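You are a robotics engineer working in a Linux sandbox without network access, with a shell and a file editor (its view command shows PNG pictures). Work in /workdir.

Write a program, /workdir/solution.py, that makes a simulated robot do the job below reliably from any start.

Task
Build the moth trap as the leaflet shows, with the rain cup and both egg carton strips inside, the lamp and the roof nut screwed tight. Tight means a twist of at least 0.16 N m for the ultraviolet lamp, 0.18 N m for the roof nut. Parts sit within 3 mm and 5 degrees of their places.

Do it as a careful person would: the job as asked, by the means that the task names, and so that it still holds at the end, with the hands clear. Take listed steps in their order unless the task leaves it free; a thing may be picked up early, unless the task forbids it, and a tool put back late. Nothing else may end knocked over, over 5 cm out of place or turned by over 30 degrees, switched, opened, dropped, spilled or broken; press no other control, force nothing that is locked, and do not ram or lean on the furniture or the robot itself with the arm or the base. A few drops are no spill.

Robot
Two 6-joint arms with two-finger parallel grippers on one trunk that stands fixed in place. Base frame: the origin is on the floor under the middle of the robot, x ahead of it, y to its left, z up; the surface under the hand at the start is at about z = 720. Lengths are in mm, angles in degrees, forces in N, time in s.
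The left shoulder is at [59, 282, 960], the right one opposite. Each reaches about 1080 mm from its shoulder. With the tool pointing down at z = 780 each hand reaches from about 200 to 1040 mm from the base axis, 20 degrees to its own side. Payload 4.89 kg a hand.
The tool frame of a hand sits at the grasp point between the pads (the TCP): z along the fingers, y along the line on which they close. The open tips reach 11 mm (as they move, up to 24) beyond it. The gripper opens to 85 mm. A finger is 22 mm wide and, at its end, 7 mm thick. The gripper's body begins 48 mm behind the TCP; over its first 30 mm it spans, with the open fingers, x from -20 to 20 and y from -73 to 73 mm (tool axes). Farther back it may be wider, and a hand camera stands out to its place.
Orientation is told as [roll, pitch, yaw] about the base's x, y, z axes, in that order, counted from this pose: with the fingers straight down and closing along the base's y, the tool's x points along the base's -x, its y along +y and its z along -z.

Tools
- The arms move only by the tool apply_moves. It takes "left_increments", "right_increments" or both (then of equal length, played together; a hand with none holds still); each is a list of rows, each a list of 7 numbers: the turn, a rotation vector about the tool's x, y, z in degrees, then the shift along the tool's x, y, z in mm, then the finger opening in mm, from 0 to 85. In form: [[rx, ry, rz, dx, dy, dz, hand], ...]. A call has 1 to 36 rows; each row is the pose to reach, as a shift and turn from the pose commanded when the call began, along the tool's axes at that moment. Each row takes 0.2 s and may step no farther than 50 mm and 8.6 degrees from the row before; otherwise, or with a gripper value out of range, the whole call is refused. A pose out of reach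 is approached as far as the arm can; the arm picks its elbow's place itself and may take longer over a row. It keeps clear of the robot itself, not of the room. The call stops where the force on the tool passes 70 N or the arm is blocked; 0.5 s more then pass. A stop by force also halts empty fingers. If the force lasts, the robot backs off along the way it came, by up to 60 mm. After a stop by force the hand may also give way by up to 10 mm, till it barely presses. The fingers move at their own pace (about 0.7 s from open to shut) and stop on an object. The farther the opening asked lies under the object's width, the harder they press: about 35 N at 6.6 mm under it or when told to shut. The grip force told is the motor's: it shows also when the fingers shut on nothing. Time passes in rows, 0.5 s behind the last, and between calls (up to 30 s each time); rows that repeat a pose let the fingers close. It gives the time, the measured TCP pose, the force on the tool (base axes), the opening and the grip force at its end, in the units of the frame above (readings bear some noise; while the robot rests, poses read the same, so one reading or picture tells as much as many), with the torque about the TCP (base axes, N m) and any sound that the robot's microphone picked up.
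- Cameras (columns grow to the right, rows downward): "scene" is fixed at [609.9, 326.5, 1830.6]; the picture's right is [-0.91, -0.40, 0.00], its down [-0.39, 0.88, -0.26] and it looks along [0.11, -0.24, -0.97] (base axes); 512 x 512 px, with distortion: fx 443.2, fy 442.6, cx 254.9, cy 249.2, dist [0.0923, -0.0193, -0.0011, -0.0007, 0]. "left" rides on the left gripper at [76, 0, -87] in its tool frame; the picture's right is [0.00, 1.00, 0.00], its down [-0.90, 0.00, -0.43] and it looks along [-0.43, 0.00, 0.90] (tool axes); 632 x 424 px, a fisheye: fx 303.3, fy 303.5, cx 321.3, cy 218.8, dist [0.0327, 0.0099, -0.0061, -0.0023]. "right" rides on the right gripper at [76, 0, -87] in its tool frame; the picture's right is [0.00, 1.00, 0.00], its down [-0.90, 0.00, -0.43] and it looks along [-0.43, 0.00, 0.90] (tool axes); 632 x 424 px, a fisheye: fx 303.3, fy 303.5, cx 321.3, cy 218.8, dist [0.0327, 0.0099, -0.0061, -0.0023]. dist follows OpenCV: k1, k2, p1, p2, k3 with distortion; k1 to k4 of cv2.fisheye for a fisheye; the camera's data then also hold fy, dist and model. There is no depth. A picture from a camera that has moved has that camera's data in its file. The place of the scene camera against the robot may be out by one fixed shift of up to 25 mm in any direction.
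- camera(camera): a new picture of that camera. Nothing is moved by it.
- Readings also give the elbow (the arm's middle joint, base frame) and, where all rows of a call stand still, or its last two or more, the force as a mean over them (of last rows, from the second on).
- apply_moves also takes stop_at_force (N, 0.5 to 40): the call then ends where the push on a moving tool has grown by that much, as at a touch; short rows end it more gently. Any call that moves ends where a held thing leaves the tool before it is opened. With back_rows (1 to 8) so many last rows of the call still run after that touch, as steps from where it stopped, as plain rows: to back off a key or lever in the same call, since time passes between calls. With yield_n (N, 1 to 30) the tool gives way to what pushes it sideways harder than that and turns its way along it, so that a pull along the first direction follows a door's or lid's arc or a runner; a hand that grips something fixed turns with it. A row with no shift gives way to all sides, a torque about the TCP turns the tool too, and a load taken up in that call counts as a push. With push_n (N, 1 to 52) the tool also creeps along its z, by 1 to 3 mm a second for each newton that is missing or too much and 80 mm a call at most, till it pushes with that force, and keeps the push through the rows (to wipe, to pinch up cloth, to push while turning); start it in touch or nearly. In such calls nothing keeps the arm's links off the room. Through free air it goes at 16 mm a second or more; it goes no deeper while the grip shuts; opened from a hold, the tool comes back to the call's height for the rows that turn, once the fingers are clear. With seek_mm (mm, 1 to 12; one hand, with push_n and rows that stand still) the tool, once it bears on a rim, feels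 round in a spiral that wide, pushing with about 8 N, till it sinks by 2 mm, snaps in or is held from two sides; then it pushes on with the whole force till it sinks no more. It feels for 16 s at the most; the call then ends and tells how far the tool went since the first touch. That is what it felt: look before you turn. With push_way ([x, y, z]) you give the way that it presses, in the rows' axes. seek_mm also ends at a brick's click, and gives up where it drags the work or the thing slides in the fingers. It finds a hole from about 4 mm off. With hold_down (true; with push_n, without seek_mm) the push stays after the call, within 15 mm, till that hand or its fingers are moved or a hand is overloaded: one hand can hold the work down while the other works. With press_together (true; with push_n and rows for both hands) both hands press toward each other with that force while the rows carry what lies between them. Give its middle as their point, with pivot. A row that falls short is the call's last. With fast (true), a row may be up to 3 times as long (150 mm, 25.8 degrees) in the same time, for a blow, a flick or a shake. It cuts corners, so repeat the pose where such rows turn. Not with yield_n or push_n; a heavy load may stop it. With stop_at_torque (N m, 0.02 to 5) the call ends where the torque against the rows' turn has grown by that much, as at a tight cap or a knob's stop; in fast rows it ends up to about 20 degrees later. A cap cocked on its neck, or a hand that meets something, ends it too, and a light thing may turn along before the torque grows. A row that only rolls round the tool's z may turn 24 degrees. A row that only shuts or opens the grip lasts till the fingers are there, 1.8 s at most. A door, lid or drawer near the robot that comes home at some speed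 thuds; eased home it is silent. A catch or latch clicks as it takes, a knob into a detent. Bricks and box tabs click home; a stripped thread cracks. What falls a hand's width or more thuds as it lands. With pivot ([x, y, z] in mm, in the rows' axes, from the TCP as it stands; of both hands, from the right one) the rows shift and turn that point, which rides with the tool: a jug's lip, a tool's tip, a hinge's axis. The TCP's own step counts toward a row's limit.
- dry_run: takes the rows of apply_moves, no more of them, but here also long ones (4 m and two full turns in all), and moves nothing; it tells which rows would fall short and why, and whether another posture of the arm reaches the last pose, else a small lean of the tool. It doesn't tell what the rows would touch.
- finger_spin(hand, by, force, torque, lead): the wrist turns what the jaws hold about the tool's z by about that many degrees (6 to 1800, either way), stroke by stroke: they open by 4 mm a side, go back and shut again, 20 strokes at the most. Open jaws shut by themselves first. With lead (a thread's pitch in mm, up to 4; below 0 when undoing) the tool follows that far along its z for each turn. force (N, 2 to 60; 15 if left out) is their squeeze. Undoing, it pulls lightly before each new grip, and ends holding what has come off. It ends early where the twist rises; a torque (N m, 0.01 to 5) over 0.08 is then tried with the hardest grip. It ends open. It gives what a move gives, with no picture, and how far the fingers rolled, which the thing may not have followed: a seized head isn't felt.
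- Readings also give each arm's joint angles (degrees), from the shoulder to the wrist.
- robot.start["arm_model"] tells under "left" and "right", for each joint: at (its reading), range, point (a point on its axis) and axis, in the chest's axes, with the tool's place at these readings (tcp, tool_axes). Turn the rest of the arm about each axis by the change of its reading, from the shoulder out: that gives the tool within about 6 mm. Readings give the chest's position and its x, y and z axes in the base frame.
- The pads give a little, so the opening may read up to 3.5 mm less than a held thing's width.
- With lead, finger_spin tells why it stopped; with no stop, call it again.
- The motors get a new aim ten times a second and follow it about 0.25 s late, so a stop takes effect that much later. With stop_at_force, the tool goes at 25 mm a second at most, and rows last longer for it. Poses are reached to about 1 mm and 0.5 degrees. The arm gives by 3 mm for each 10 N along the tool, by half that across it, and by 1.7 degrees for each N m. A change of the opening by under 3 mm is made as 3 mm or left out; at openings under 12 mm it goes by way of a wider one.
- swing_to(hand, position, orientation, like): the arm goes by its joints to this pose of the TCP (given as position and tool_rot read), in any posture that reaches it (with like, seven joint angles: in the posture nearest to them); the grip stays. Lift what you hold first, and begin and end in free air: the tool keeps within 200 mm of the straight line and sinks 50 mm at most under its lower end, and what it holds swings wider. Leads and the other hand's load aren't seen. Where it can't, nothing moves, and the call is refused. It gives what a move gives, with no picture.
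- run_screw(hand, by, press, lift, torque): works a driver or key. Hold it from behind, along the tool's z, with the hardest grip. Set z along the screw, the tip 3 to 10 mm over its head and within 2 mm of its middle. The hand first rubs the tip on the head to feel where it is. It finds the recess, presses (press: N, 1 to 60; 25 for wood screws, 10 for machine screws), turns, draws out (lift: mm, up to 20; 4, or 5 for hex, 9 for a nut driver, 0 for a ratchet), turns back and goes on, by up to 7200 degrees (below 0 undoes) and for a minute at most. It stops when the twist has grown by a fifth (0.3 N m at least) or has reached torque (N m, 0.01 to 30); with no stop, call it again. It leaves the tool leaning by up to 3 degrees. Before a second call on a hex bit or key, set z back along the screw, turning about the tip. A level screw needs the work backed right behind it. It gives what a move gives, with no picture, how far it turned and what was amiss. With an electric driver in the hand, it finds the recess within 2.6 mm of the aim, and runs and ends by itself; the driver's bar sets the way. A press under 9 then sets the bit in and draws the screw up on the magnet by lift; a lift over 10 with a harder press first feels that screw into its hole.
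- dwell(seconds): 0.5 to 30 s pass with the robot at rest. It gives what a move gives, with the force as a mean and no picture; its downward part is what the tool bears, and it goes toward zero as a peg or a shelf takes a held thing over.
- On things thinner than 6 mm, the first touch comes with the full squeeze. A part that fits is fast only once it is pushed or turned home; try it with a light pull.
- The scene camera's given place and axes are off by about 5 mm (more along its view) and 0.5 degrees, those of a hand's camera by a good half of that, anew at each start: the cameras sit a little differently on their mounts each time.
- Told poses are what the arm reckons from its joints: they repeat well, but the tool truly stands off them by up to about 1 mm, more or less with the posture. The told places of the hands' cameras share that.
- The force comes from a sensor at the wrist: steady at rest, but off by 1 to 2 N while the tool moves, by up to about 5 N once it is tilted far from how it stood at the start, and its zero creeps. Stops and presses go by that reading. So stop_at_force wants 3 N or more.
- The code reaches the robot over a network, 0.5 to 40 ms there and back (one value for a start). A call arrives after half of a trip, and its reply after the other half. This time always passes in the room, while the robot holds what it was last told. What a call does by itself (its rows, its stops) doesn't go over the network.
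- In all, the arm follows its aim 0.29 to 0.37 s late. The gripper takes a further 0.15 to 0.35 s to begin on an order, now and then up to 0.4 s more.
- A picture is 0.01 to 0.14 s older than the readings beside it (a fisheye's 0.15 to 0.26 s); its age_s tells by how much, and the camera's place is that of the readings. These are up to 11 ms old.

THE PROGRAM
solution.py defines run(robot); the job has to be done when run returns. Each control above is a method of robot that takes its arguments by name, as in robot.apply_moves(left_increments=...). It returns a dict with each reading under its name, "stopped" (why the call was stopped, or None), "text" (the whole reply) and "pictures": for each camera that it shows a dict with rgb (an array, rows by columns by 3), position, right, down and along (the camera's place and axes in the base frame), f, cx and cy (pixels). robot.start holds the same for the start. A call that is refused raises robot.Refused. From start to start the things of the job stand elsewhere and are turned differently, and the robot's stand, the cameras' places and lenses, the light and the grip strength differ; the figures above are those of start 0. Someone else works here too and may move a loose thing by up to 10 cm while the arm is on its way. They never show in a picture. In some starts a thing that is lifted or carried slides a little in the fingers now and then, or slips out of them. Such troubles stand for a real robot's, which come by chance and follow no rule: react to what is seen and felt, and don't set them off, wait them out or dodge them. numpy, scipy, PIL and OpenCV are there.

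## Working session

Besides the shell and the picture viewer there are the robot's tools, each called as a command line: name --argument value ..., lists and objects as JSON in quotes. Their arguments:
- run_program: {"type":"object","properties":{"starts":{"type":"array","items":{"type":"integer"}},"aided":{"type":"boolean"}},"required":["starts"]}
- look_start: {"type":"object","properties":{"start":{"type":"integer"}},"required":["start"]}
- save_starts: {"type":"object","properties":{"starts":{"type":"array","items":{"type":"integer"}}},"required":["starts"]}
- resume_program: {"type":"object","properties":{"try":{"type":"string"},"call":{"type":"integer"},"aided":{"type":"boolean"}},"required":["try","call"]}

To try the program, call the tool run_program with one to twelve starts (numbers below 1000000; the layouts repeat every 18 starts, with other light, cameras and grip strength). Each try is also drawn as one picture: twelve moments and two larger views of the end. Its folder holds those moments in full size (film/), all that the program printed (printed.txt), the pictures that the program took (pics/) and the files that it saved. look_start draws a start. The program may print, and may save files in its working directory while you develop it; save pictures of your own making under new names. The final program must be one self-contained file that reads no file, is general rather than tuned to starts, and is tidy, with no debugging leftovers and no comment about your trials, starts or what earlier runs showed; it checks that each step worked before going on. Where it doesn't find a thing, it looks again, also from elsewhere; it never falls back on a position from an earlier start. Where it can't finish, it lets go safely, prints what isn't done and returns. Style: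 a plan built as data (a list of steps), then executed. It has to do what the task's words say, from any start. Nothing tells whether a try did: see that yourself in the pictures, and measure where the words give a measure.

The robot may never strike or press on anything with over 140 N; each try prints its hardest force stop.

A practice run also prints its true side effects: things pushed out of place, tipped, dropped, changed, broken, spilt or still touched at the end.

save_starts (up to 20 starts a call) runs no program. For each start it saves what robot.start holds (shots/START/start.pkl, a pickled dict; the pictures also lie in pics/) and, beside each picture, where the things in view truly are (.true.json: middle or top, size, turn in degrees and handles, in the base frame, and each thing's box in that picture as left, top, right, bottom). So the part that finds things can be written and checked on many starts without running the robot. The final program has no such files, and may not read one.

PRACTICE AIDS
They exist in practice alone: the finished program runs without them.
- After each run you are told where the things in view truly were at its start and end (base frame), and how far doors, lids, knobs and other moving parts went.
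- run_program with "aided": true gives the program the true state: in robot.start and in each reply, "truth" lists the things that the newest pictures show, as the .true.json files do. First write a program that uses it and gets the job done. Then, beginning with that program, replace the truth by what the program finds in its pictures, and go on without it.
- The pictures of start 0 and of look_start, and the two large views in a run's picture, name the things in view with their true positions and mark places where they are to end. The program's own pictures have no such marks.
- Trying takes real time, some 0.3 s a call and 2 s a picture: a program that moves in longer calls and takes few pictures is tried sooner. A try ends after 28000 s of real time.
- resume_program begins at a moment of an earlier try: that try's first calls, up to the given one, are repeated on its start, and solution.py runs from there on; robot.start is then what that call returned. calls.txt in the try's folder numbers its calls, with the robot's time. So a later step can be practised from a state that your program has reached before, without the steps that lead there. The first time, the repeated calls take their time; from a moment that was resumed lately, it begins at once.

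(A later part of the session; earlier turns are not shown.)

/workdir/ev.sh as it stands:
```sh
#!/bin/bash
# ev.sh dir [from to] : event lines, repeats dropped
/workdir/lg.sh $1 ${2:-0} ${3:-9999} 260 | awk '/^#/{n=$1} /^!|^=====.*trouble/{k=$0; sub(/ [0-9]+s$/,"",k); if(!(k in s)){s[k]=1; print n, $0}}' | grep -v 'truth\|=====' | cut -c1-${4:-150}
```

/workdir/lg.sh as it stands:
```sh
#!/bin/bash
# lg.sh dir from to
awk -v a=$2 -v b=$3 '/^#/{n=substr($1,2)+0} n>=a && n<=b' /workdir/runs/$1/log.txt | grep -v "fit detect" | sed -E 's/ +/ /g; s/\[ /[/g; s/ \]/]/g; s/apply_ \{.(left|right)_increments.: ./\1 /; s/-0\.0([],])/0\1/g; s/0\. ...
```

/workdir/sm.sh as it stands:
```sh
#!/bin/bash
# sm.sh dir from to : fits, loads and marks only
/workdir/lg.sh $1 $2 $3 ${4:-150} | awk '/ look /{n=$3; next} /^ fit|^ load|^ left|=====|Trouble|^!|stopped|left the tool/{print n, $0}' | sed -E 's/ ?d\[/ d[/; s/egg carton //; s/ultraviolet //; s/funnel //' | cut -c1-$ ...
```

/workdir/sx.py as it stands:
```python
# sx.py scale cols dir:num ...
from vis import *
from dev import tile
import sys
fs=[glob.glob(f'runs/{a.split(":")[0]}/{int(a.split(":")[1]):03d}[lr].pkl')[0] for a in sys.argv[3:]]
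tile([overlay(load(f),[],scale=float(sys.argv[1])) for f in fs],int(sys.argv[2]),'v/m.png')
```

```bash
cd /workdir && ./sm.sh 031_start50 40 215 170 | grep -v "=====" | head -75
```

```text
040l  fit follow1 tub s0.98/162 at [775.7 20.3 719.8] yaw 48.2 d[0.4 -0.3 0.6 0. -0. -0.]
042l  fit follow1 tub s0.94/153 at [775.5 20.2 719.4] yaw 48.2 d[-0.2 0.1 0.2 0. -0. 0.]
042l  fit find_f2 fences s0.41/96 at [775.4 20.1 719.2] yaw 48.4 d[-0.1 -0. 0. 0. 0. 0.2]
042l  fit find_f2 fences s0.56/130 at [776.1 19.8 719.2] yaw 138.3 d[-0.7 -0.1 0.1 -0. 0. 0.1]
044l  fit follow1 cup s0.93/64 at [681.3 -121.8 719.1] yaw 0.7 d[0.2 -0.1 -0.4 0. 0. 0.3]
047l  fit refine1 cup s0.93/75 at [681.9 -121.3 719.3] yaw 0.8 d[0.7 0.5 -0.3 0. 0. 0.1]
047l  fit refine2 cup s0.83/124 at [681.6 -121.3 719.6] yaw 1.2 d[0.4 0.5 0. 0. 0. 0.5]
051l  fit shut_o1 cup s0.72/41 at [681.9 -120.9 720.3] yaw 1.2 d[0. -0. 0.7 0. 0. 0.]
055l  fit follow1 tub s0.40/41 at [772.8 18.8 719.3] yaw 138.5 d[1.1 2.8 0.1 -0. 0. 0.3]
055l ! set the rain cup on its peg: the tub is not where it was
059l #60 t123 left 32r [-0.2,0.2,0,0.7,0.2,30.5,33.0]','stop_at_force': 4} -> p[852. 156.4 784.] rot[-0.3 -0.4 18.6] F[0.9 -0.7 6.1] T[-0.1 0.06 0.01] gap71.2 gf6.7 stopp
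059l #62 t131 left 7r [0,0,0,-0.4,-0.6,-42.0,52.0]'} -> p[851.7 156.8 819.] rot[0.1 -0.4 18.5] F[0. 0.7 0.9] T[-0.07 0.01 0.] gap46.0 gf0.0 stopped in row 6 (left hand): 
059l ! set the rain cup on its peg: the left arm was stopped: stopped in row 6 (left hand): the held thing left the tool; the commanded pose is now the measured one
070l  fit find_s3 tub s0.36/202 at [768.9 24.8 719.2] yaw 140.2 d[8. 1. 0. -0. 0. 2.]
070l ! locate tub True [805.1 68.5 756.2] tilt 0 3s
070l ! truth [('tub',[805.0,68.0,757.0],140,0)]
073l  fit follow1 cup s0.20/12 at [852.6 157.1 745.1] yaw 48.6 d[1.3 0. 0.1 -0. 0. -0.]
073l ! set the rain cup on its peg: the rain cup is not where it was
080l  fit find_s3 cup s0.17/34 at [853. 156.7 745.] yaw 48.6 d[1.2 -0.5 -0. -0. 0. 0.]
080l ! locate rain cup True fallen [889.7 222.1 735.9] tilt 180 8s
080l ! truth [('cup',[889.0,222.0,737.0],104.0,180)]
080l ! choose 360 120 1s None
080l ! choose 360 40 1s None
080l ! choose 360 36 1s ('left','lean',0,0,'to',array([700.,-97.,754.]),0)
083l  fit shut_o4 cup s0.67/272 at [889.5 222. 753.1] yaw 130.6 d[-0. 0.3 0.5 0.4 -0.2 0.]
092l #93 t203 left 30r [0,0.3,0.1,0.5,0.4,28.3,33.0]','stop_at_force': 4} -> p[700.5 -97. 744.8] rot[-0.3 0.2 -19.7] F[0.5 1. 1.7] T[-0.12 0.08 0.] gap35.9 gf18.6 stopped
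104r  fit find_s3 cup s0.20/8 at [851.7 156.2 745.] yaw 48.6 d[0. 0.1 0. -0. 0. -0.]
104r ! locate rain cup True fallen [700.2 -96.8 737.8] tilt 179 8s
104r ! truth [('cup',[700,-97.0,737.0],74.0,180)]
104r ! choose 360 120 2s None
104r ! choose 360 40 2s ('right','lean',41,50,'to',array([732.,-470.,737.]),90)
107r  fit shut_o4 cup s0.65/275 at [700.1 -96.7 754.2] yaw -23.3 d[0.2 0.2 -0.6 -0.4 0.1 0.]
126r  fit find_s3 cup s0.00/0 at [851.8 156.1 745.] yaw 48.6 d[0. 0. 0. 0. 0. 0.]
126r ! locate rain cup True fallen [724.8 -473.9 737.5] tilt 73 9s
126r ! truth [('cup',[724.0,-474.0,736.0],133.0,72)]
126r ! choose 136 120 5s ('right','lean',37,36,'to',array([760.,-246.,720.]),0)
129r  fit shut_o4 cup s0.80/277 at [741.3 -474. 731.6] yaw -90.1 d[0.1 0.7 0.1 0.1 -0.2 0.]
148r  fit find_s3 cup s0.28/5 at [852. 156.4 745.] yaw 48.6 d[0.4 0. 0. -0. 0. 0.]
148r ! locate rain cup True [760.5 -246.3 736.6] tilt 0 6s
148r ! truth [('cup',[760,-246.0,737.0],162.0,0)]
151r  fit follow1 cup s0.97/67 at [760.3 -246.4 719.1] yaw 0.7 d[-0.1 -0.1 -0.5 0. 0. 0.3]
154r  fit refine1 cup s0.98/79 at [760.4 -246.1 719.9] yaw 0.6 d[0. 0.4 0.3 -0. 0. -0.1]
154r  fit refine2 cup s0.91/136 at [760.4 -246.2 719.8] yaw 1.0 d[0.1 0.3 0.2 0. 0. 0.3]
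158r  fit shut_o1 cup s0.81/47 at [760.4 -246. 720.7] yaw 1.2 d[0. 0. 0.9 -0. 0. 0.]
162r  fit follow1 tub s0.99/122 at [805.2 68.5 720.5] yaw 50.3 d[0.1 -0. 1.3 -0. -0. 0.1]
165r  fit refine1 tub s0.99/74 at [805. 68.5 720.4] yaw 50.2 d[-0.2 0.1 1.2 -0. 0. -0.]
165r  fit refine2 tub s0.99/196 at [805.2 68.5 720.5] yaw 50.2 d[-0.1 0. 1.3 0. -0. -0.]
165r #167 t376 right 32r [0,0,0.1,0.1,-0.7,30.8,33.0]','stop_at_force': 8} -> p[805.1 68.8 762.4] rot[0.2 0.4 20.3] F[-0.2 -0.1 0.6] T[0.01 -0.09 0.01] gap35.9 gf17.9 sto
165r  left 8 [0.2 0.5 -0.8 0. -0. 0.1] F [-0.2 -0.1 0.6] T [0.01 -0.09 0.01] True
173r  fit confir2 cup s0.93/150 at [805.3 68.6 724.3] yaw 20.2 d[0.1 0. -0.2 -0.7 0.4 -0.]
173r  fit confir2 cup s0.93/150 at [805.3 68.6 724.3] yaw 20.2 d[0.1 0.1 -0.2 -2.7 0.4 -0.]
173r  fit confir2 cup s0.93/150 at [805.3 68.6 724.3] yaw 20.3 d[0.1 0. -0.2 -0.7 -1.6 -0.]
173r  fit confir2 cup s0.92/149 at [805.3 68.6 724.3] yaw 20.2 d[0.1 0.1 -0.2 1.2 0.4 -0.]
173r  fit confir2 cup s0.93/150 at [805.3 68.6 724.3] yaw 20.2 d[0.1 0. -0.2 -0.7 2.4 -0.]
178l  fit follow1 strip s0.84/117 at [663.1 122.2 720.] yaw 80.8 d[-0.1 -0.6 0.5 -0. -0. -0.2]
181l  fit refine1 strip s0.74/101 at [663.1 122.7 720.2] yaw 81.0 d[0.6 0.1 0.7 0. -0. 0.2]
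181l  fit refine2 strip s0.77/212 at [663.2 122.5 720.2] yaw 80.8 d[0.3 0. 0.7 -0. -0. 0.]
185l  fit shut_o1 strip s0.58/67 at [663.1 122.2 721.2] yaw 81.0 d[-0. 0. 1. -0. 0. -0.]
189l  fit follow1 tub s0.93/82 at [805.8 68. 718.8] yaw 50.2 d[0.1 -0.8 -1.7 0. -0. -0.]
189l ! DROP strip [816. 60. 814.]
189l ! lay strip 1 in its fence: the egg carton strip slipped out of the fingers
197l  fit find_s3 strip s0.08/37 at [664.8 121.4 720.2] yaw 81.5 d[-0.5 -1.8 -0. 0. -0. 0.5]
197l ! locate strip True fallen [861.6 27.7 758.8] tilt 39 16s
197l ! truth [('strip',[854.0,35.0,751.0],-130,0),('strip',[764.0,-351.0,740],145.0,0)]
197l ! choose 58 108 3s ('left','lean',19,20,'to',array([700.,620.,720.]),0)
200l  fit shut_o4 strip s0.64/290 at [871.3 19.5 744.5] yaw -129.8 d[0.1 0.9 0.9 0.8 -0.1 0.1]
```

```bash
cd /workdir && ./sm.sh 031_start50 200 330 170 | grep -v "=====" | awk '/^[0-9]+[lr]  left|stop_at/{n++; if(n>6) next} 1' | head -40; python sx.py 0.8 3 031_start50:55 031_start50:193 031_start50:195 031_start50:197 031_start50:200 031_start50:209 2>&1 | tail -1; ls runs/031_start50/[12][09]*.pkl | tr '\n' ' '
```

```text
200l  fit shut_o4 strip s0.64/290 at [871.3 19.5 744.5] yaw -129.8 d[0.1 0.9 0.9 0.8 -0.1 0.1]
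219l  fit find_s3 strip s0.00/0 at [663.1 122.2 720.2] yaw 81.0 d[0. 0. 0. 0. 0. 0.]
219l ! locate strip True [672.5 603.6 739.6] tilt 0 7s
219l ! truth [('strip',[672.0,604.0,740],-60,0),('strip',[764.0,-351.0,740],145.0,0)]
222l  fit follow1 strip s0.76/106 at [672.5 603.8 719.8] yaw 120.2 d[0.2 -0.1 0.2 -0. 0. -0.1]
225l  fit refine1 strip s0.78/104 at [673.5 604.5 719.8] yaw 120.2 d[0.1 -1.2 0.2 0. -0. 0.1]
225l  fit refine2 strip s0.68/187 at [672.8 604.1 720.6] yaw 119.6 d[0.1 -0.5 1. -0. 0. -0.5]
229l  fit shut_o1 strip s0.66/76 at [673. 603.9 721.] yaw 119.7 d[0. -0. 0.4 -0. 0. 0.]
234l  fit follow1 tub s0.93/82 at [805.3 67.9 719.9] yaw 50.3 d[-0.4 0.4 -0.6 0. 0. 0.1]
237l  fit refine1 tub s0.54/51 at [806.2 67.5 718.7] yaw 50.2 d[0.3 -1. -1.8 0. -0. -0.1]
237l  fit refine2 tub s0.67/123 at [805.5 67.7 719.6] yaw 50.3 d[-0. -0.4 -0.9 -0. 0. 0.1]
237l  left 5 [0.4 0.3 8.1 0.2 -0.1 -0.2] F [1. -1.3 2.1] T [0.15 0.15 0.01] True
237l #242 t528 left 25r [-0.2,0.2,0.3,0.2,0.4,24.0,0]','stop_at_force': 4} -> p[770.8 103.2 785.] rot[-0.4 0.2 -39.4] F[0.8 0.3 1.3] T[0.02 0.12 0.] gap22.1 gf24.1 stoppe
237l  left 4 [-0.2 -0.4 8.1 -0.2 0.1 0.3] F [0.8 0.3 1.3] T [0.02 0.12 0.] True
237l ! slid 3.0
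237l #245 t532 left 18r [0.1,-0.2,-0.2,-0.9,0,16.4,0]','stop_at_force': 5} -> p[767.5 99.7 785.1] rot[-0.2 0.6 -39.9] F[1. -0.3 1.6] T[0. 0.19 0.01] gap22.1 gf24.3 stoppe
237l  left 5 [0.2 0.3 5.1 0.2 -0.1 -0.2] F [1. -0.3 1.6] T [0. 0.19 0.01] True
237l #248 t537 left 18r [0.1,-0.2,0.3,-0.5,-0.1,16.5,0]','stop_at_force': 5} -> p[768.5 99.9 785.1] rot[-0.4 0.5 -39.5] F[0.9 0.1 1.4] T[0.01 0.12 0.] gap22.1 gf24.1 stop
237l ! lay strip 1 in its fence: the egg carton strip does not go into its place
297l  fit follow1 strip s0.75/105 at [700.6 185.9 720.2] yaw 49.8 d[-0.3 -1.1 0.6 -0. -0. -0.4]
300l  fit refine1 strip s0.61/84 at [700.5 187.1 720.1] yaw 50.7 d[0.9 0.9 0.6 -0. -0. 0.9]
300l  fit refine2 strip s0.64/177 at [700.8 186.1 719.3] yaw 49.8 d[0.3 0. -0.2 -0. 0. 0.]
304l  fit shut_o1 strip s0.56/64 at [700.3 185.5 721.3] yaw 49.7 d[-0. -0. 2. -0. 0. 0.]
308l  fit follow1 tub s0.94/83 at [805.6 67.7 719.4] yaw 50.3 d[0. -0.1 -0.2 0. 0. -0.1]
311l  fit refine1 tub s0.71/66 at [806.4 67.4 718.9] yaw 50.0 d[0.3 -0.8 -0.8 0. 0. -0.2]
311l  fit refine2 tub s0.72/130 at [806.2 67.3 719.2] yaw 50.2 d[0. -0.7 -0.4 -0. -0. -0.1]
311l ! slid 2.2
runs/031_start50/100r.pkl runs/031_start50/102r.pkl runs/031_start50/104r.pkl runs/031_start50/107r.pkl runs/031_start50/193l.pkl runs/031_start50/195l.pkl runs/031_start50/197l.pkl runs/031_start50/200l.pkl runs/031_start50/209l.pkl runs/031_start50/291l.pkl runs/031_start50/297l.pkl 
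```

View /workdir/v/m.png

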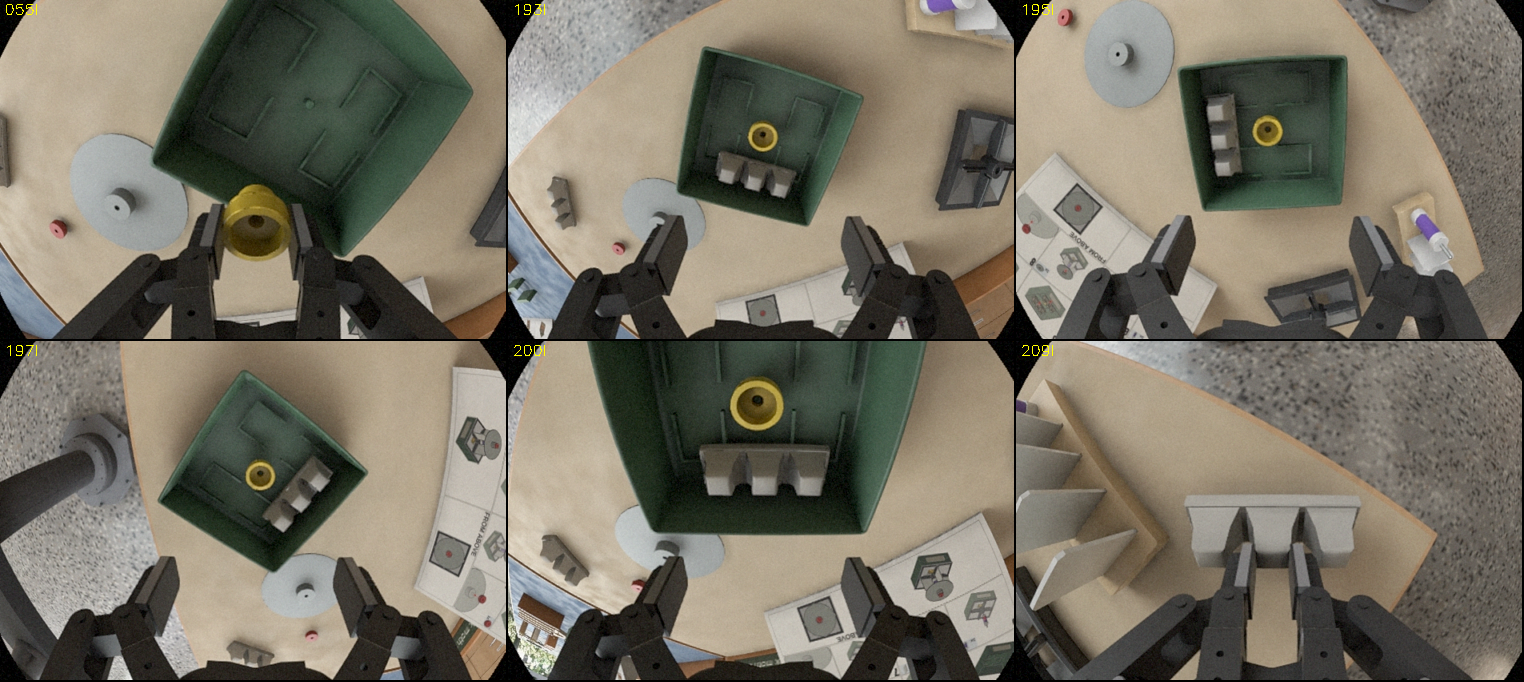

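```bash
cd /workdir && for d in $(ls -d runs/0[123]*); do [ -f $d/log.txt ] && awk -v d=${d#runs/} '/^#[0-9]+ t[0-9]+/{t=$2} /DROP/{drop=1} /fit follow1/{s=$4; sub(/^s/,"",s); split(s,a,"/"); if(a[1]<0.55 && !drop && !seen){print d, t, $3, $4; seen=1}}' $d/log.txt; done | column -c 200
```

```text
bash: column: command not found
```

```bash
cd /workdir && for s in 51 52 53; do echo == $s; ./ev.sh 031_start$s | awk '!/locate.*False/ || !s[$4$5]++' | head -32; done
```

```text
== 51
#194 ! DROP ultraviolet lamp [798. 80. 857.]
#195 ! screw the lamp in tight: the ultraviolet lamp slipped out of the fingers
#202 ! locate ultraviolet lamp True fallen [790.6 115.3 806.2] tilt 64 8s
#202 ! choose 328 120 4s ('left','lean',28,36,'to',array([835.,291.,720.]),0)
#224 ! locate ultraviolet lamp True [840.6 290.6 780.6] tilt 0 2s
#292 ! DROP vane [687. 396. 959.]
#293 ! stand vane 2 in its slot: the vane slipped out of the fingers
#300 ! locate vane True fallen [679.5 370.4 746.5] tilt 90 9s
#300 ! choose 324 8 2s ('left','lean',46,44,'to',array([678.,469.,822.]),0)
#317 ! slid 1.4
#344 ! locate vane True [676.5 468.8 773.6] tilt 0 0s
#383 ! DROP vane [740. 302. 958.]
#384 ! stand vane 3 in its slot: the vane slipped out of the fingers
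#391 ! locate vane True fallen [976.8 407.7 720.5] tilt 91 7s
#391 ! choose 324 12 1s ('left','lean',38,52,'to',array([677.,470.,822.]),0)
#416 ! locate vane True [676.9 467.9 773.6] tilt 0 0s
#533 ! DROP roof nut [873. -220. 954.]
#534 ! screw the roof nut on tight: the roof nut slipped out of the fingers
#541 ! locate roof nut False fallen [865.2 -196.7 961.8] tilt 0 1s
#592 ! screw the roof nut on tight: the roof nut was not found again
#760 ! FAILED screw the roof nut on tight
== 52
#36 ! bring the tub within reach: the egg carton strip slipped out of the fingers
#45 ! locate egg carton strip True [651.7 54.3 739.6] tilt 0 8s
#258 ! DROP vane [726. 160. 958.]
#259 ! stand vane 1 in its slot: the vane slipped out of the fingers
#266 ! locate vane True fallen [790.5 180.5 722.4] tilt 91 10s
#266 ! choose 324 4 1s None
#266 ! choose 324 80 1s None
#266 ! choose 324 72 0s None
#266 ! choose 0 72 0s None
#266 ! drag vane
#285 ! locate vane True fallen [841.7 231.9 722.1] tilt 90 7s
#285 ! choose 324 4 0s None
#285 ! choose 324 80 2s ('left','lean',2,2,'to',array([853.,357.,721.]),90)
#307 ! locate vane True fallen [894.4 380.8 722.8] tilt 90 4s
#307 ! choose 324 4 1s ('left','lean',38,52,'to',array([666.,230.,822.]),0)
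#331 ! locate vane True [664.7 230.4 773.6] tilt 0 0s
#354 ! slid 6.5
#387 ! slid 5.8
#409 ! DROP vane [732. 193. 958.]
#410 ! stand vane 3 in its slot: the vane slipped out of the fingers
#417 ! locate vane True fallen [831.9 265.6 722.6] tilt 91 10s
#417 ! choose 324 12 1s ('left','lean',38,52,'to',array([664.,273.,822.]),0)
#435 ! slid 1.1
#480 ! stand vane 3 in its slot: the vane does not go into its place
#489 ! slid 0.0
#543 ! slid -0.1
#597 ! slid -0.2
#642 ! FAILED stand vane 3 in its slot
#651 ! slid 5.7
#696 ! clear: the vane does not go into its place
#715 ! DROP vane [663. 356. 845.]
#716 ! stand vane 4 in its slot: the vane slipped out of the fingers
== 53
#157 ! DROP funnel lid [684. -43. 860.]
#158 ! press the funnel lid on: the funnel lid slipped out of the fingers
#167 ! locate funnel lid True fallen [710.8 -7.6 820.5] tilt 4 23s
#167 ! choose 216 12 0s ('right','lean',4,0,'to',array([715.,-411.,719.]),0)
#189 ! locate funnel lid True [714.5 -410.1 747.4] tilt 0 12s
#236 ! DROP ultraviolet lamp [795. 106. 857.]
#237 ! screw the lamp in tight: the ultraviolet lamp slipped out of the fingers
#244 ! locate ultraviolet lamp True fallen [762.3 97.3 792.5] tilt 110 7s
#244 ! choose 366 120 1s None
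#244 ! choose 366 40 1s None
#244 ! choose 366 36 1s None
#244 ! choose 0 36 0s None
#244 ! drag ultraviolet lamp
#244 ! screw the lamp in tight: the ultraviolet lamp cannot be gripped where it lies
#250 ! locate ultraviolet lamp True fallen [763. 97.8 792.] tilt 107 7s
#250 ! choose 374 120 1s None
#250 ! choose 374 40 1s None
#250 ! choose 374 36 1s None
#256 ! locate ultraviolet lamp True fallen [762.7 97.5 792.] tilt 108 7s
#262 ! locate ultraviolet lamp True fallen [762.9 97.9 791.8] tilt 107 7s
#262 ! FAILED screw the lamp in tight
```

```bash
cd /workdir && for d in $(ls -d runs/0[123]*); do [ -f $d/log.txt ] && awk -v d=${d#runs/} '/^#[0-9]+ t[0-9]+/{t=$2} /DROP/{drop=1} /fit follow1/{s=$4; sub(/^s/,"",s); split(s,a,"/"); if(a[1]<0.55 && !drop && !seen){printf "%s %s %s %s | ", d, t, $3, $4; seen=1}}' $d/log.txt; done; echo; ./lg.sh 031_start52 417 440 180 | grep -v "^#4[23].*r \[" | head -30; ./lg.sh 031_start52 480 490 180 | grep -v "^#4.*r \[" | head; ./lg.sh 031_start51 310 320 180 | grep -v "^#.*r \[" | head; python sx.py 0.8 3 031_start52:429 031_start52:484 031_start53:240 031_start53:242 031_start53:244 031_start51:541 2>&1 | tail -1; ls runs/031_start52/4[238]*.pkl | tr '\n' ' '
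```

```text
019_start8 t148 lid s0.40/119 | 020_start8 t119 lid s0.27/78 | 022_start3 t423 vane s0.21/16 | 024_start1 t91 cup s0.00/0 | 024_start2 t64 tub s0.16/29 | 024_start4 t104 cup s0.00/0 | 026_start30 t156 strip s0.20/28 | 026_start34 t140 cup s0.01/1 | 026_start36 t68 strip s0.53/74 | 027_start10 t64 cup s0.00/0 | 029_start43 t71 strip s0.54/75 | 031_start50 t116 tub s0.40/41 | 031_start51 t72 strip s0.19/26 | 031_start54 t145 cup s0.00/0 | 031_start55 t100 cup s0.16/11 | 
#417 look 417l
===== locate state 417
 fit find_s3 vane s0.28/26 at [663.8 314.1 725.9] yaw 1.2 d[-0.2 -0.5 0. 0. 0. 0.1]
! locate vane True fallen [831.9 265.6 722.6] tilt 91 10s
! truth [('vane',[663.0,356.0,774.0],-89.0,0),('vane',[832.0,266.0,721.0],-57.0,90),('vane',[707.0,80,846.0],-152.0,0),('vane',[777.0,58.0,846.0],-62.0,180)]
! choose 324 12 1s ('left','lean',38,52,'to',array([664.,273.,822.]),0)
#418 t876 left 2r [0,0,0,-0.1,-0.1,-33.1,85.0]'} -> p[743.2 171.7 966.] rot[-0.2 -0.2 -88.1] F[-0.2 0.2 -0.4] T[-0.02 -0.02 0.02] gap85.3 gf0.1 
#419 t880 left 16r [-24.9,32.6,72.1,79.9,50.7,-1.1,85.0]'} -> p[790.7 253.5 967.1] rot[0.3 38.3 -163.] F[0.9 0.6 -1.] T[-0.09 0.04 -0.01] gap85.3 gf0.2 
#421 look 421l
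 fit shut_o4 vane s1.00/312 at [785.8 251.7 723.5] yaw -49.8 d[0.1 2.3 -0.1 1.1 -0.1 -0.5]
#430 look 430l
 fit rack_v1 rack s0.94/17 at [667.2 268.6 719.6] yaw 2.7 d[2.9 1.5 -0. 0. 0. 1.4]
 left 6 [0.4 -0.4 19. -0. -0.2 -0.2] F [1.3 3.9 1.4] T [-0.27 0.08 -0.06] True
 left 4 [-0.2 0.3 19.1 0.2 0.2 -0.1] F [1.5 3.5 1.1] T [-0.29 0.12 -0.09] True
! slid 1.1
 left 6 [-0. 0.2 17.9 0. -0.2 0.4] F [1.3 3.1 1.5] T [-0.29 0.12 -0.07] True
#440 t926 left 2r [0.1,0,0.4,0,-1.5,-0.4,49.0]'} -> p[664.6 295.3 838.5] rot[0.6 -52.2 -87.9] F[1.6 3.6 -0.1] T[-0.3 0.12 -0.09] gap56.8 gf17.0 
 left 6 [0.5 -0.2 17.9 -0.1 -0.2 0.1] F [1.5 3.8 0.6] T [-0.39 0.08 -0.07] True
! stand vane 3 in its slot: the vane does not go into its place
===== trouble state 480
#484 look 484l
 fit rack_v1 rack s1.00/10 at [667.2 268.1 719.6] yaw 4.1 d[0. -0.5 0. -0. 0. 1.4]
 left 6 [0.2 0.4 17.9 0.2 -0.2 -0.1] F [0.6 3.3 1.5] T [-0.29 0.05 0.03] True
 left 4 [-0.2 -0.1 18. 0.2 -0.2 -0.1] F [1. 4.1 0.8] T [-0.39 0.04 -0.02] True
! slid 0.0
#312 look 312l
 fit rack_v1 rack s0.83/77 at [677.8 463.6 719.6] yaw 2.9 d[-0.4 0.9 0. 0. 0. -0.6]
 left 6 [0.2 -0.4 19.2 -0.1 -0.1 0.3] F [1.5 -0.3 3.3] T [-0.24 0.13 0.15] True
 left 4 [0.1 0.4 19.4 -0.1 -0.1 -0.2] F [3.3 -0.5 2.1] T [-0.11 0.28 0.3] True
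! slid 1.4
 left 6 [0.5 0.6 17.9 0.4 -0.1 0.3] F [2.3 -0.6 2.5] T [-0.17 0.18 0.21] True
IndexError: list index out of range
runs/031_start52/421l.pkl runs/031_start52/430l.pkl runs/031_start52/484l.pkl 
```

```bash
cd /workdir && python sx.py 0.8 3 031_start52:430 031_start52:484 031_start51:312 031_start53:240 031_start53:242 031_start53:244 2>&1 | tail -1; for s in 54 55; do echo == $s; ./ev.sh 031_start$s | grep -v "choose\|False" | head -24; done
```

```text
== 54
#280 ! DROP vane [713. 429. 913.]
#281 ! stand vane 2 in its slot: the vane slipped out of the fingers
#288 ! locate vane True [712.2 429.1 774.1] tilt 0 0s
#326 ! DROP vane [718. 471. 936.]
#327 ! stand vane 3 in its slot: the vane slipped out of the fingers
#385 ! stand vane 3 in its slot: the vane was not found again
#556 ! FAILED stand vane 3 in its slot
#572 ! DROP vane [771. 328. 958.]
#573 ! stand vane 4 in its slot: the vane slipped out of the fingers
#580 ! locate vane True fallen [1007.8 313.3 721.8] tilt 92 10s
#596 ! slid 1.0
#608 ! locate vane True [723.9 513. 773.4] tilt 0 5s
#640 ! put the roof on: the ultraviolet lamp is not where it was
#649 ! locate ultraviolet lamp True [761.7 62.3 873.4] tilt 0 1s
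#695 ! DROP roof nut [833. -196. 955.]
#696 ! screw the roof nut on tight: the roof nut slipped out of the fingers
#703 ! locate roof nut True [837.5 -224.6 727.4] tilt 0 3s
== 55
#59 ! DROP rain cup [728. -321. 814.]
#60 ! set the rain cup on its peg: the rain cup slipped out of the fingers
#67 ! locate rain cup True fallen [744.5 -198.5 734.3] tilt 72 9s
#89 ! locate rain cup True fallen [835.7 -528.4 735.7] tilt 73 8s
#110 ! locate rain cup True fallen [682. -538.7 735.2] tilt 73 9s
#130 ! locate rain cup True [609.2 -561. 736.4] tilt 0 5s
#193 ! DROP egg carton strip [914. -202. 814.]
#194 ! lay egg carton strip 2 in its fence: the egg carton strip slipped out of the fingers
#201 ! locate egg carton strip True fallen [915. -201.7 748.1] tilt 14 15s
#223 ! locate egg carton strip True [655. -277.2 739.4] tilt 0 9s
#332 ! DROP ultraviolet lamp [686. -41. 857.]
#333 ! screw the lamp in tight: the ultraviolet lamp slipped out of the fingers
#340 ! locate ultraviolet lamp True fallen [701.9 -2.3 821.3] tilt 66 7s
#362 ! locate ultraviolet lamp True [640.5 -201.7 780.5] tilt 0 2s
#404 ! DROP vane [668. 166. 824.]
#405 ! stand vane 1 in its slot: the vane slipped out of the fingers
#412 ! locate vane True [668.5 163.5 774.5] tilt 0 0s
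#477 ! DROP vane [675. 246. 958.]
#478 ! stand vane 3 in its slot: the vane slipped out of the fingers
#485 ! locate vane True [675.2 246.2 774.2] tilt 0 0s
#524 ! DROP vane [681. 73. 958.]
#525 ! stand vane 4 in its slot: the vane slipped out of the fingers
#594 ! stand vane 4 in its slot: the vane was not found again
#804 ! FAILED stand vane 4 in its slot
```

View /workdir/v/m.png

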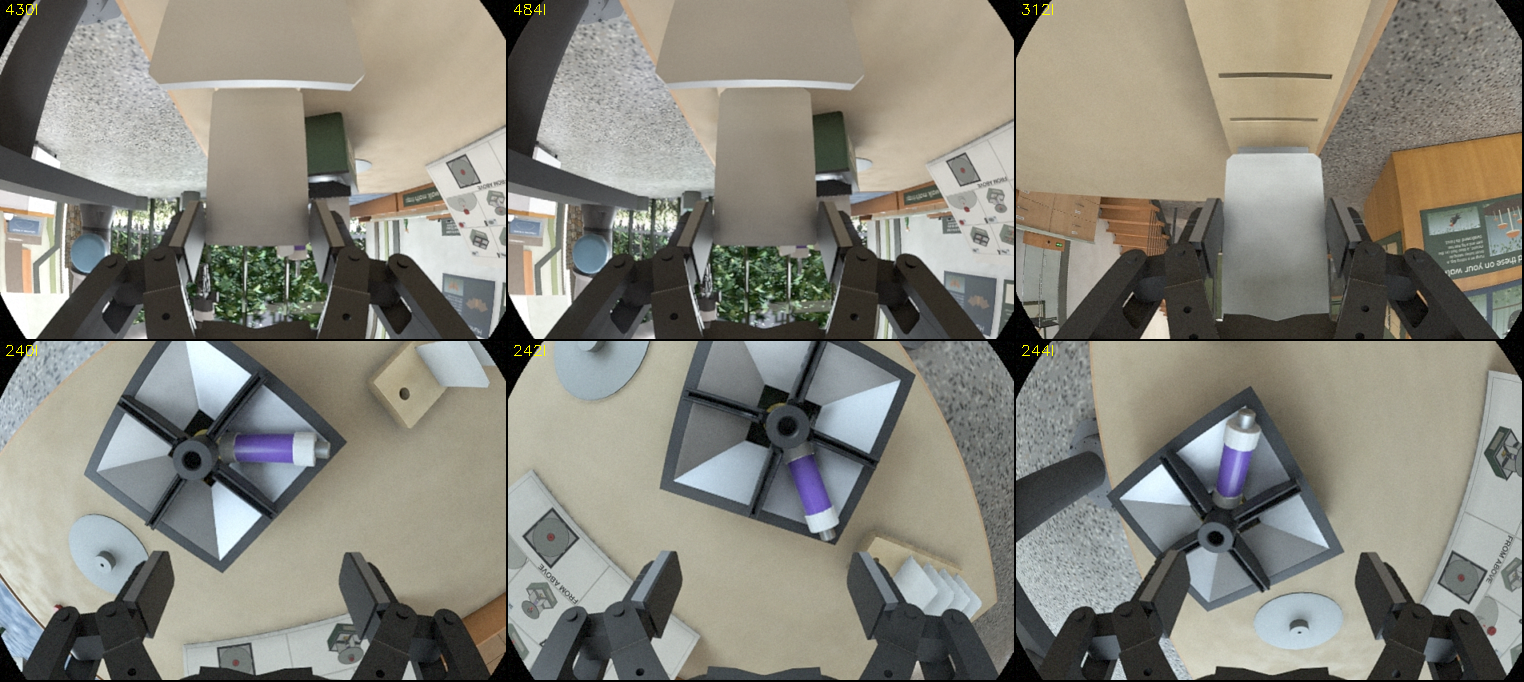

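```bash
cd /workdir && ./lg.sh 031_start55 67 112 200 | grep -v "look\|=====\|find_s" | sed -E 's/ T\[[^]]*\]//; s/stop_at_force/saf/' | cut -c1-170 | awk '!/^#/ || /saf|2r \[0,0,0,0,0,0/'; python sx.py 0.8 3 031_start55:70 031_start55:79 031_start55:85 031_start55:92 031_start55:101 031_start55:113 2>&1 | tail -1; ls runs/031_start55/0[6-9]*.pkl runs/031_start55/1[012]*.pkl | xargs -n1 basename | tr '\n' ' '
```

```text
! locate rain cup True fallen [744.5 -198.5 734.3] tilt 72 9s
! truth [('cup',[745.0,-199.0,736.0],-166.0,72)]
! choose 136 120 0s None
! choose 136 40 0s None
! choose 136 36 0s None
! choose 480 36 2s ('right','lean',0,0,'to',array([822.,-521.,730.]),72)
 fit shut_o4 cup s0.61/226 at [730.9 -190.5 731.3] yaw 56.4 d[-0.9 1. 0.8 0.4 0.1 -0.]
#72 t148 right 8r [0,0.3,0,-0.3,0,20.6,52.0]','saf': 5} -> p[744.6 -199.4 759.9] rot[-0.1 0.6 -14.9] F[0.1 -0.4 0.2] gap52.5 gf0.1 
#73 t152 right 15r [-0.2,-0.2,0,0,-0.1,9.6,52.0]','saf': 4} -> p[744.6 -199.3 750.9] rot[-0.1 0.6 -14.9] F[0.3 0.2 0.] gap52.5 gf0.0 
#74 t154 right 2r [0,0,0,0,0,0,33.0]'} -> p[744.4 -199.3 750.8] rot[0.1 0.1 -14.9] F[0. -0.1 0.] gap38.4 gf19.1 
#75 t156 right 7r [0,0,0,0.1,0.1,-30,33.0]','saf': 40} -> p[744.1 -200.1 780.6] rot[0.1 0.1 -14.9] F[0. 0.3 -1.] gap38.4 gf19.9 
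#80 t168 right 29r [0.3,-0.1,0.2,0,-0.8,27.8,33.0]','saf': 4} -> p[835.4 -530.2 750.7] rot[0.3 -0.3 -14.9] F[0.1 0.2 0.6] gap38.4 gf19.8 stopped in row 25 (right hand): t
#81 t170 right 2r [0,0,0,0,0,0,52.0]'} -> p[835.4 -530.1 750.7] rot[-0.1 -0.4 -14.8] F[-0.1 0.1 -0.1] gap52.1 gf0.1 
! locate rain cup True fallen [835.7 -528.4 735.7] tilt 73 8s
! truth [('cup',[836.0,-528.0,736.0],-164.0,72)]
! choose 136 120 0s None
! choose 136 40 1s ('right','lean',11,6,'to',array([676.,-530.,737.]),90)
 fit shut_o4 cup s0.73/295 at [821.8 -520.1 730.5] yaw 59.0 d[-0. -0.1 -0. -0. -0.1 -0.]
#94 t201 right 8r [0,-0.1,0.1,3.6,0.1,19.8,52.0]','saf': 5} -> p[842.6 -532.8 760.7] rot[0. -11.3 -31.] F[0.2 -0.5 0.5] gap52.1 gf0.0 
#95 t205 right 16r [0,-0.1,0.1,1.9,0.1,10.1,52.0]','saf': 4} -> p[843.5 -532.9 750.] rot[0. -11.3 -31.] F[0.3 0. 0.] gap52.1 gf0.1 
#96 t206 right 2r [0,0,0,0,0,0,33.0]'} -> p[843.4 -532.9 749.9] rot[0.3 -11.7 -31.1] F[0.1 0.2 0.1] gap35.7 gf19.1 
#97 t208 right 7r [0,0,0,-6.1,0.2,-29.4,33.0]','saf': 40} -> p[843.4 -532.9 779.8] rot[0.3 -11.7 -31.1] F[0.1 -0.3 -0.3] gap35.7 gf19.1 
#101 t217 right 30r [0.3,-0.2,-0.2,-3.2,0,28.1,33.0]','saf': 4} -> p[691.7 -556.1 747.8] rot[0.4 5.6 -59.8] F[0.3 0. 0.3] gap35.7 gf19.2 stopped in row 24 (right hand): t
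#102 t219 right 2r [0,0,0,0,0,0,52.0]'} -> p[691.7 -556.1 747.8] rot[0.4 5.6 -59.8] F[0.1 -0.3 -0.2] gap52.1 gf0.1 
! locate rain cup True fallen [682. -538.7 735.2] tilt 73 9s
! truth [('cup',[682.0,-538.0,736.0],168.0,72)]
! choose 136 120 7s ('right','lean',37,36,'to',array([610.,-560.,719.]),0)
IndexError: list index out of range
063r.pkl 065r.pkl 067r.pkl 070r.pkl 079r.pkl 085r.pkl 087r.pkl 089r.pkl 092r.pkl 100r.pkl 106r.pkl 108r.pkl 110r.pkl 113r.pkl 120r.pkl 126r.pkl 128r.pkl 
```

```bash
cd /workdir && ./sm.sh 031_start54 634 660 150 | head -12; echo; for d in runs/029_* runs/03[01]_*; do grep -h "fit \(follow\|refine\)[12] lamp" $d/log.txt | tail -3 | awk '{printf "%s ", $4}'; echo -n "| "; done
```

```text
635l  fit confir2 vane s0.83/68 at [808.1 85.9 798.7] yaw 27.2 d[-0.1 -0.4 0.4 -0.1 -0. -0.2]
635l  fit confir2 vane s0.69/63 at [808.1 86. 804.1] yaw 26.5 d[-0. -0.2 5.8 -2.2 -0. -1.]
635l  fit confir2 vane s0.83/72 at [808.2 85.5 798.9] yaw 27.5 d[-0.2 -0.8 0.6 -0.4 -2. -0.]
635l  fit confir2 vane s0.62/49 at [807.5 84.1 796.8] yaw 31.0 d[-1.4 -1.7 -1.6 -0.8 1. 3.5]
635l  fit confir2 vane s0.83/70 at [808.2 85.7 798.9] yaw 27.2 d[-0.1 -0.6 0.5 -0.3 2. -0.3]
635l ===== vane state 635
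640r  fit follow1 lamp s0.53/63 at [759. 60.8 812.4] yaw -32.6 d[-1.8 -3.2 0.1 -0. 0. -0.]
640r ! put the roof on: the lamp is not where it was
640r ===== trouble state 640
649l ===== locate state 649
649l  fit find_s3 lamp s0.78/294 at [761.7 62.3 812.4] yaw -32.5 d[-0.4 -0.5 0.1 -0. 0. -0.]
649l ! locate lamp True [761.7 62.3 873.4] tilt 0 1s

s0.82/58 s0.82/102 s0.82/176 | s1.00/32 s0.76/98 s0.73/118 | s1.00/32 s0.88/114 s0.89/143 | s1.00/32 s0.80/103 s0.82/132 | s0.77/50 s0.83/104 s0.80/152 | | s0.76/91 s0.76/93 s0.74/180 | s0.74/92 s0.77/96 s0.76/190 | s0.76/85 s0.79/99 s0.77/183 | s1.00/32 s0.83/107 s0.77/124 | s1.00/32 s0.71/89 s0.77/136 | s0.74/48 s0.75/94 s0.76/145 | | s0.88/83 s0.78/101 s0.78/175 | s0.85/80 s0.81/103 s0.84/184 | s1.00/32 s0.80/103 s0.80/129 | s0.79/96 s0.83/104 s0.59/147 | s1.00/32 s0.82/102 s0.85/134 | 
```

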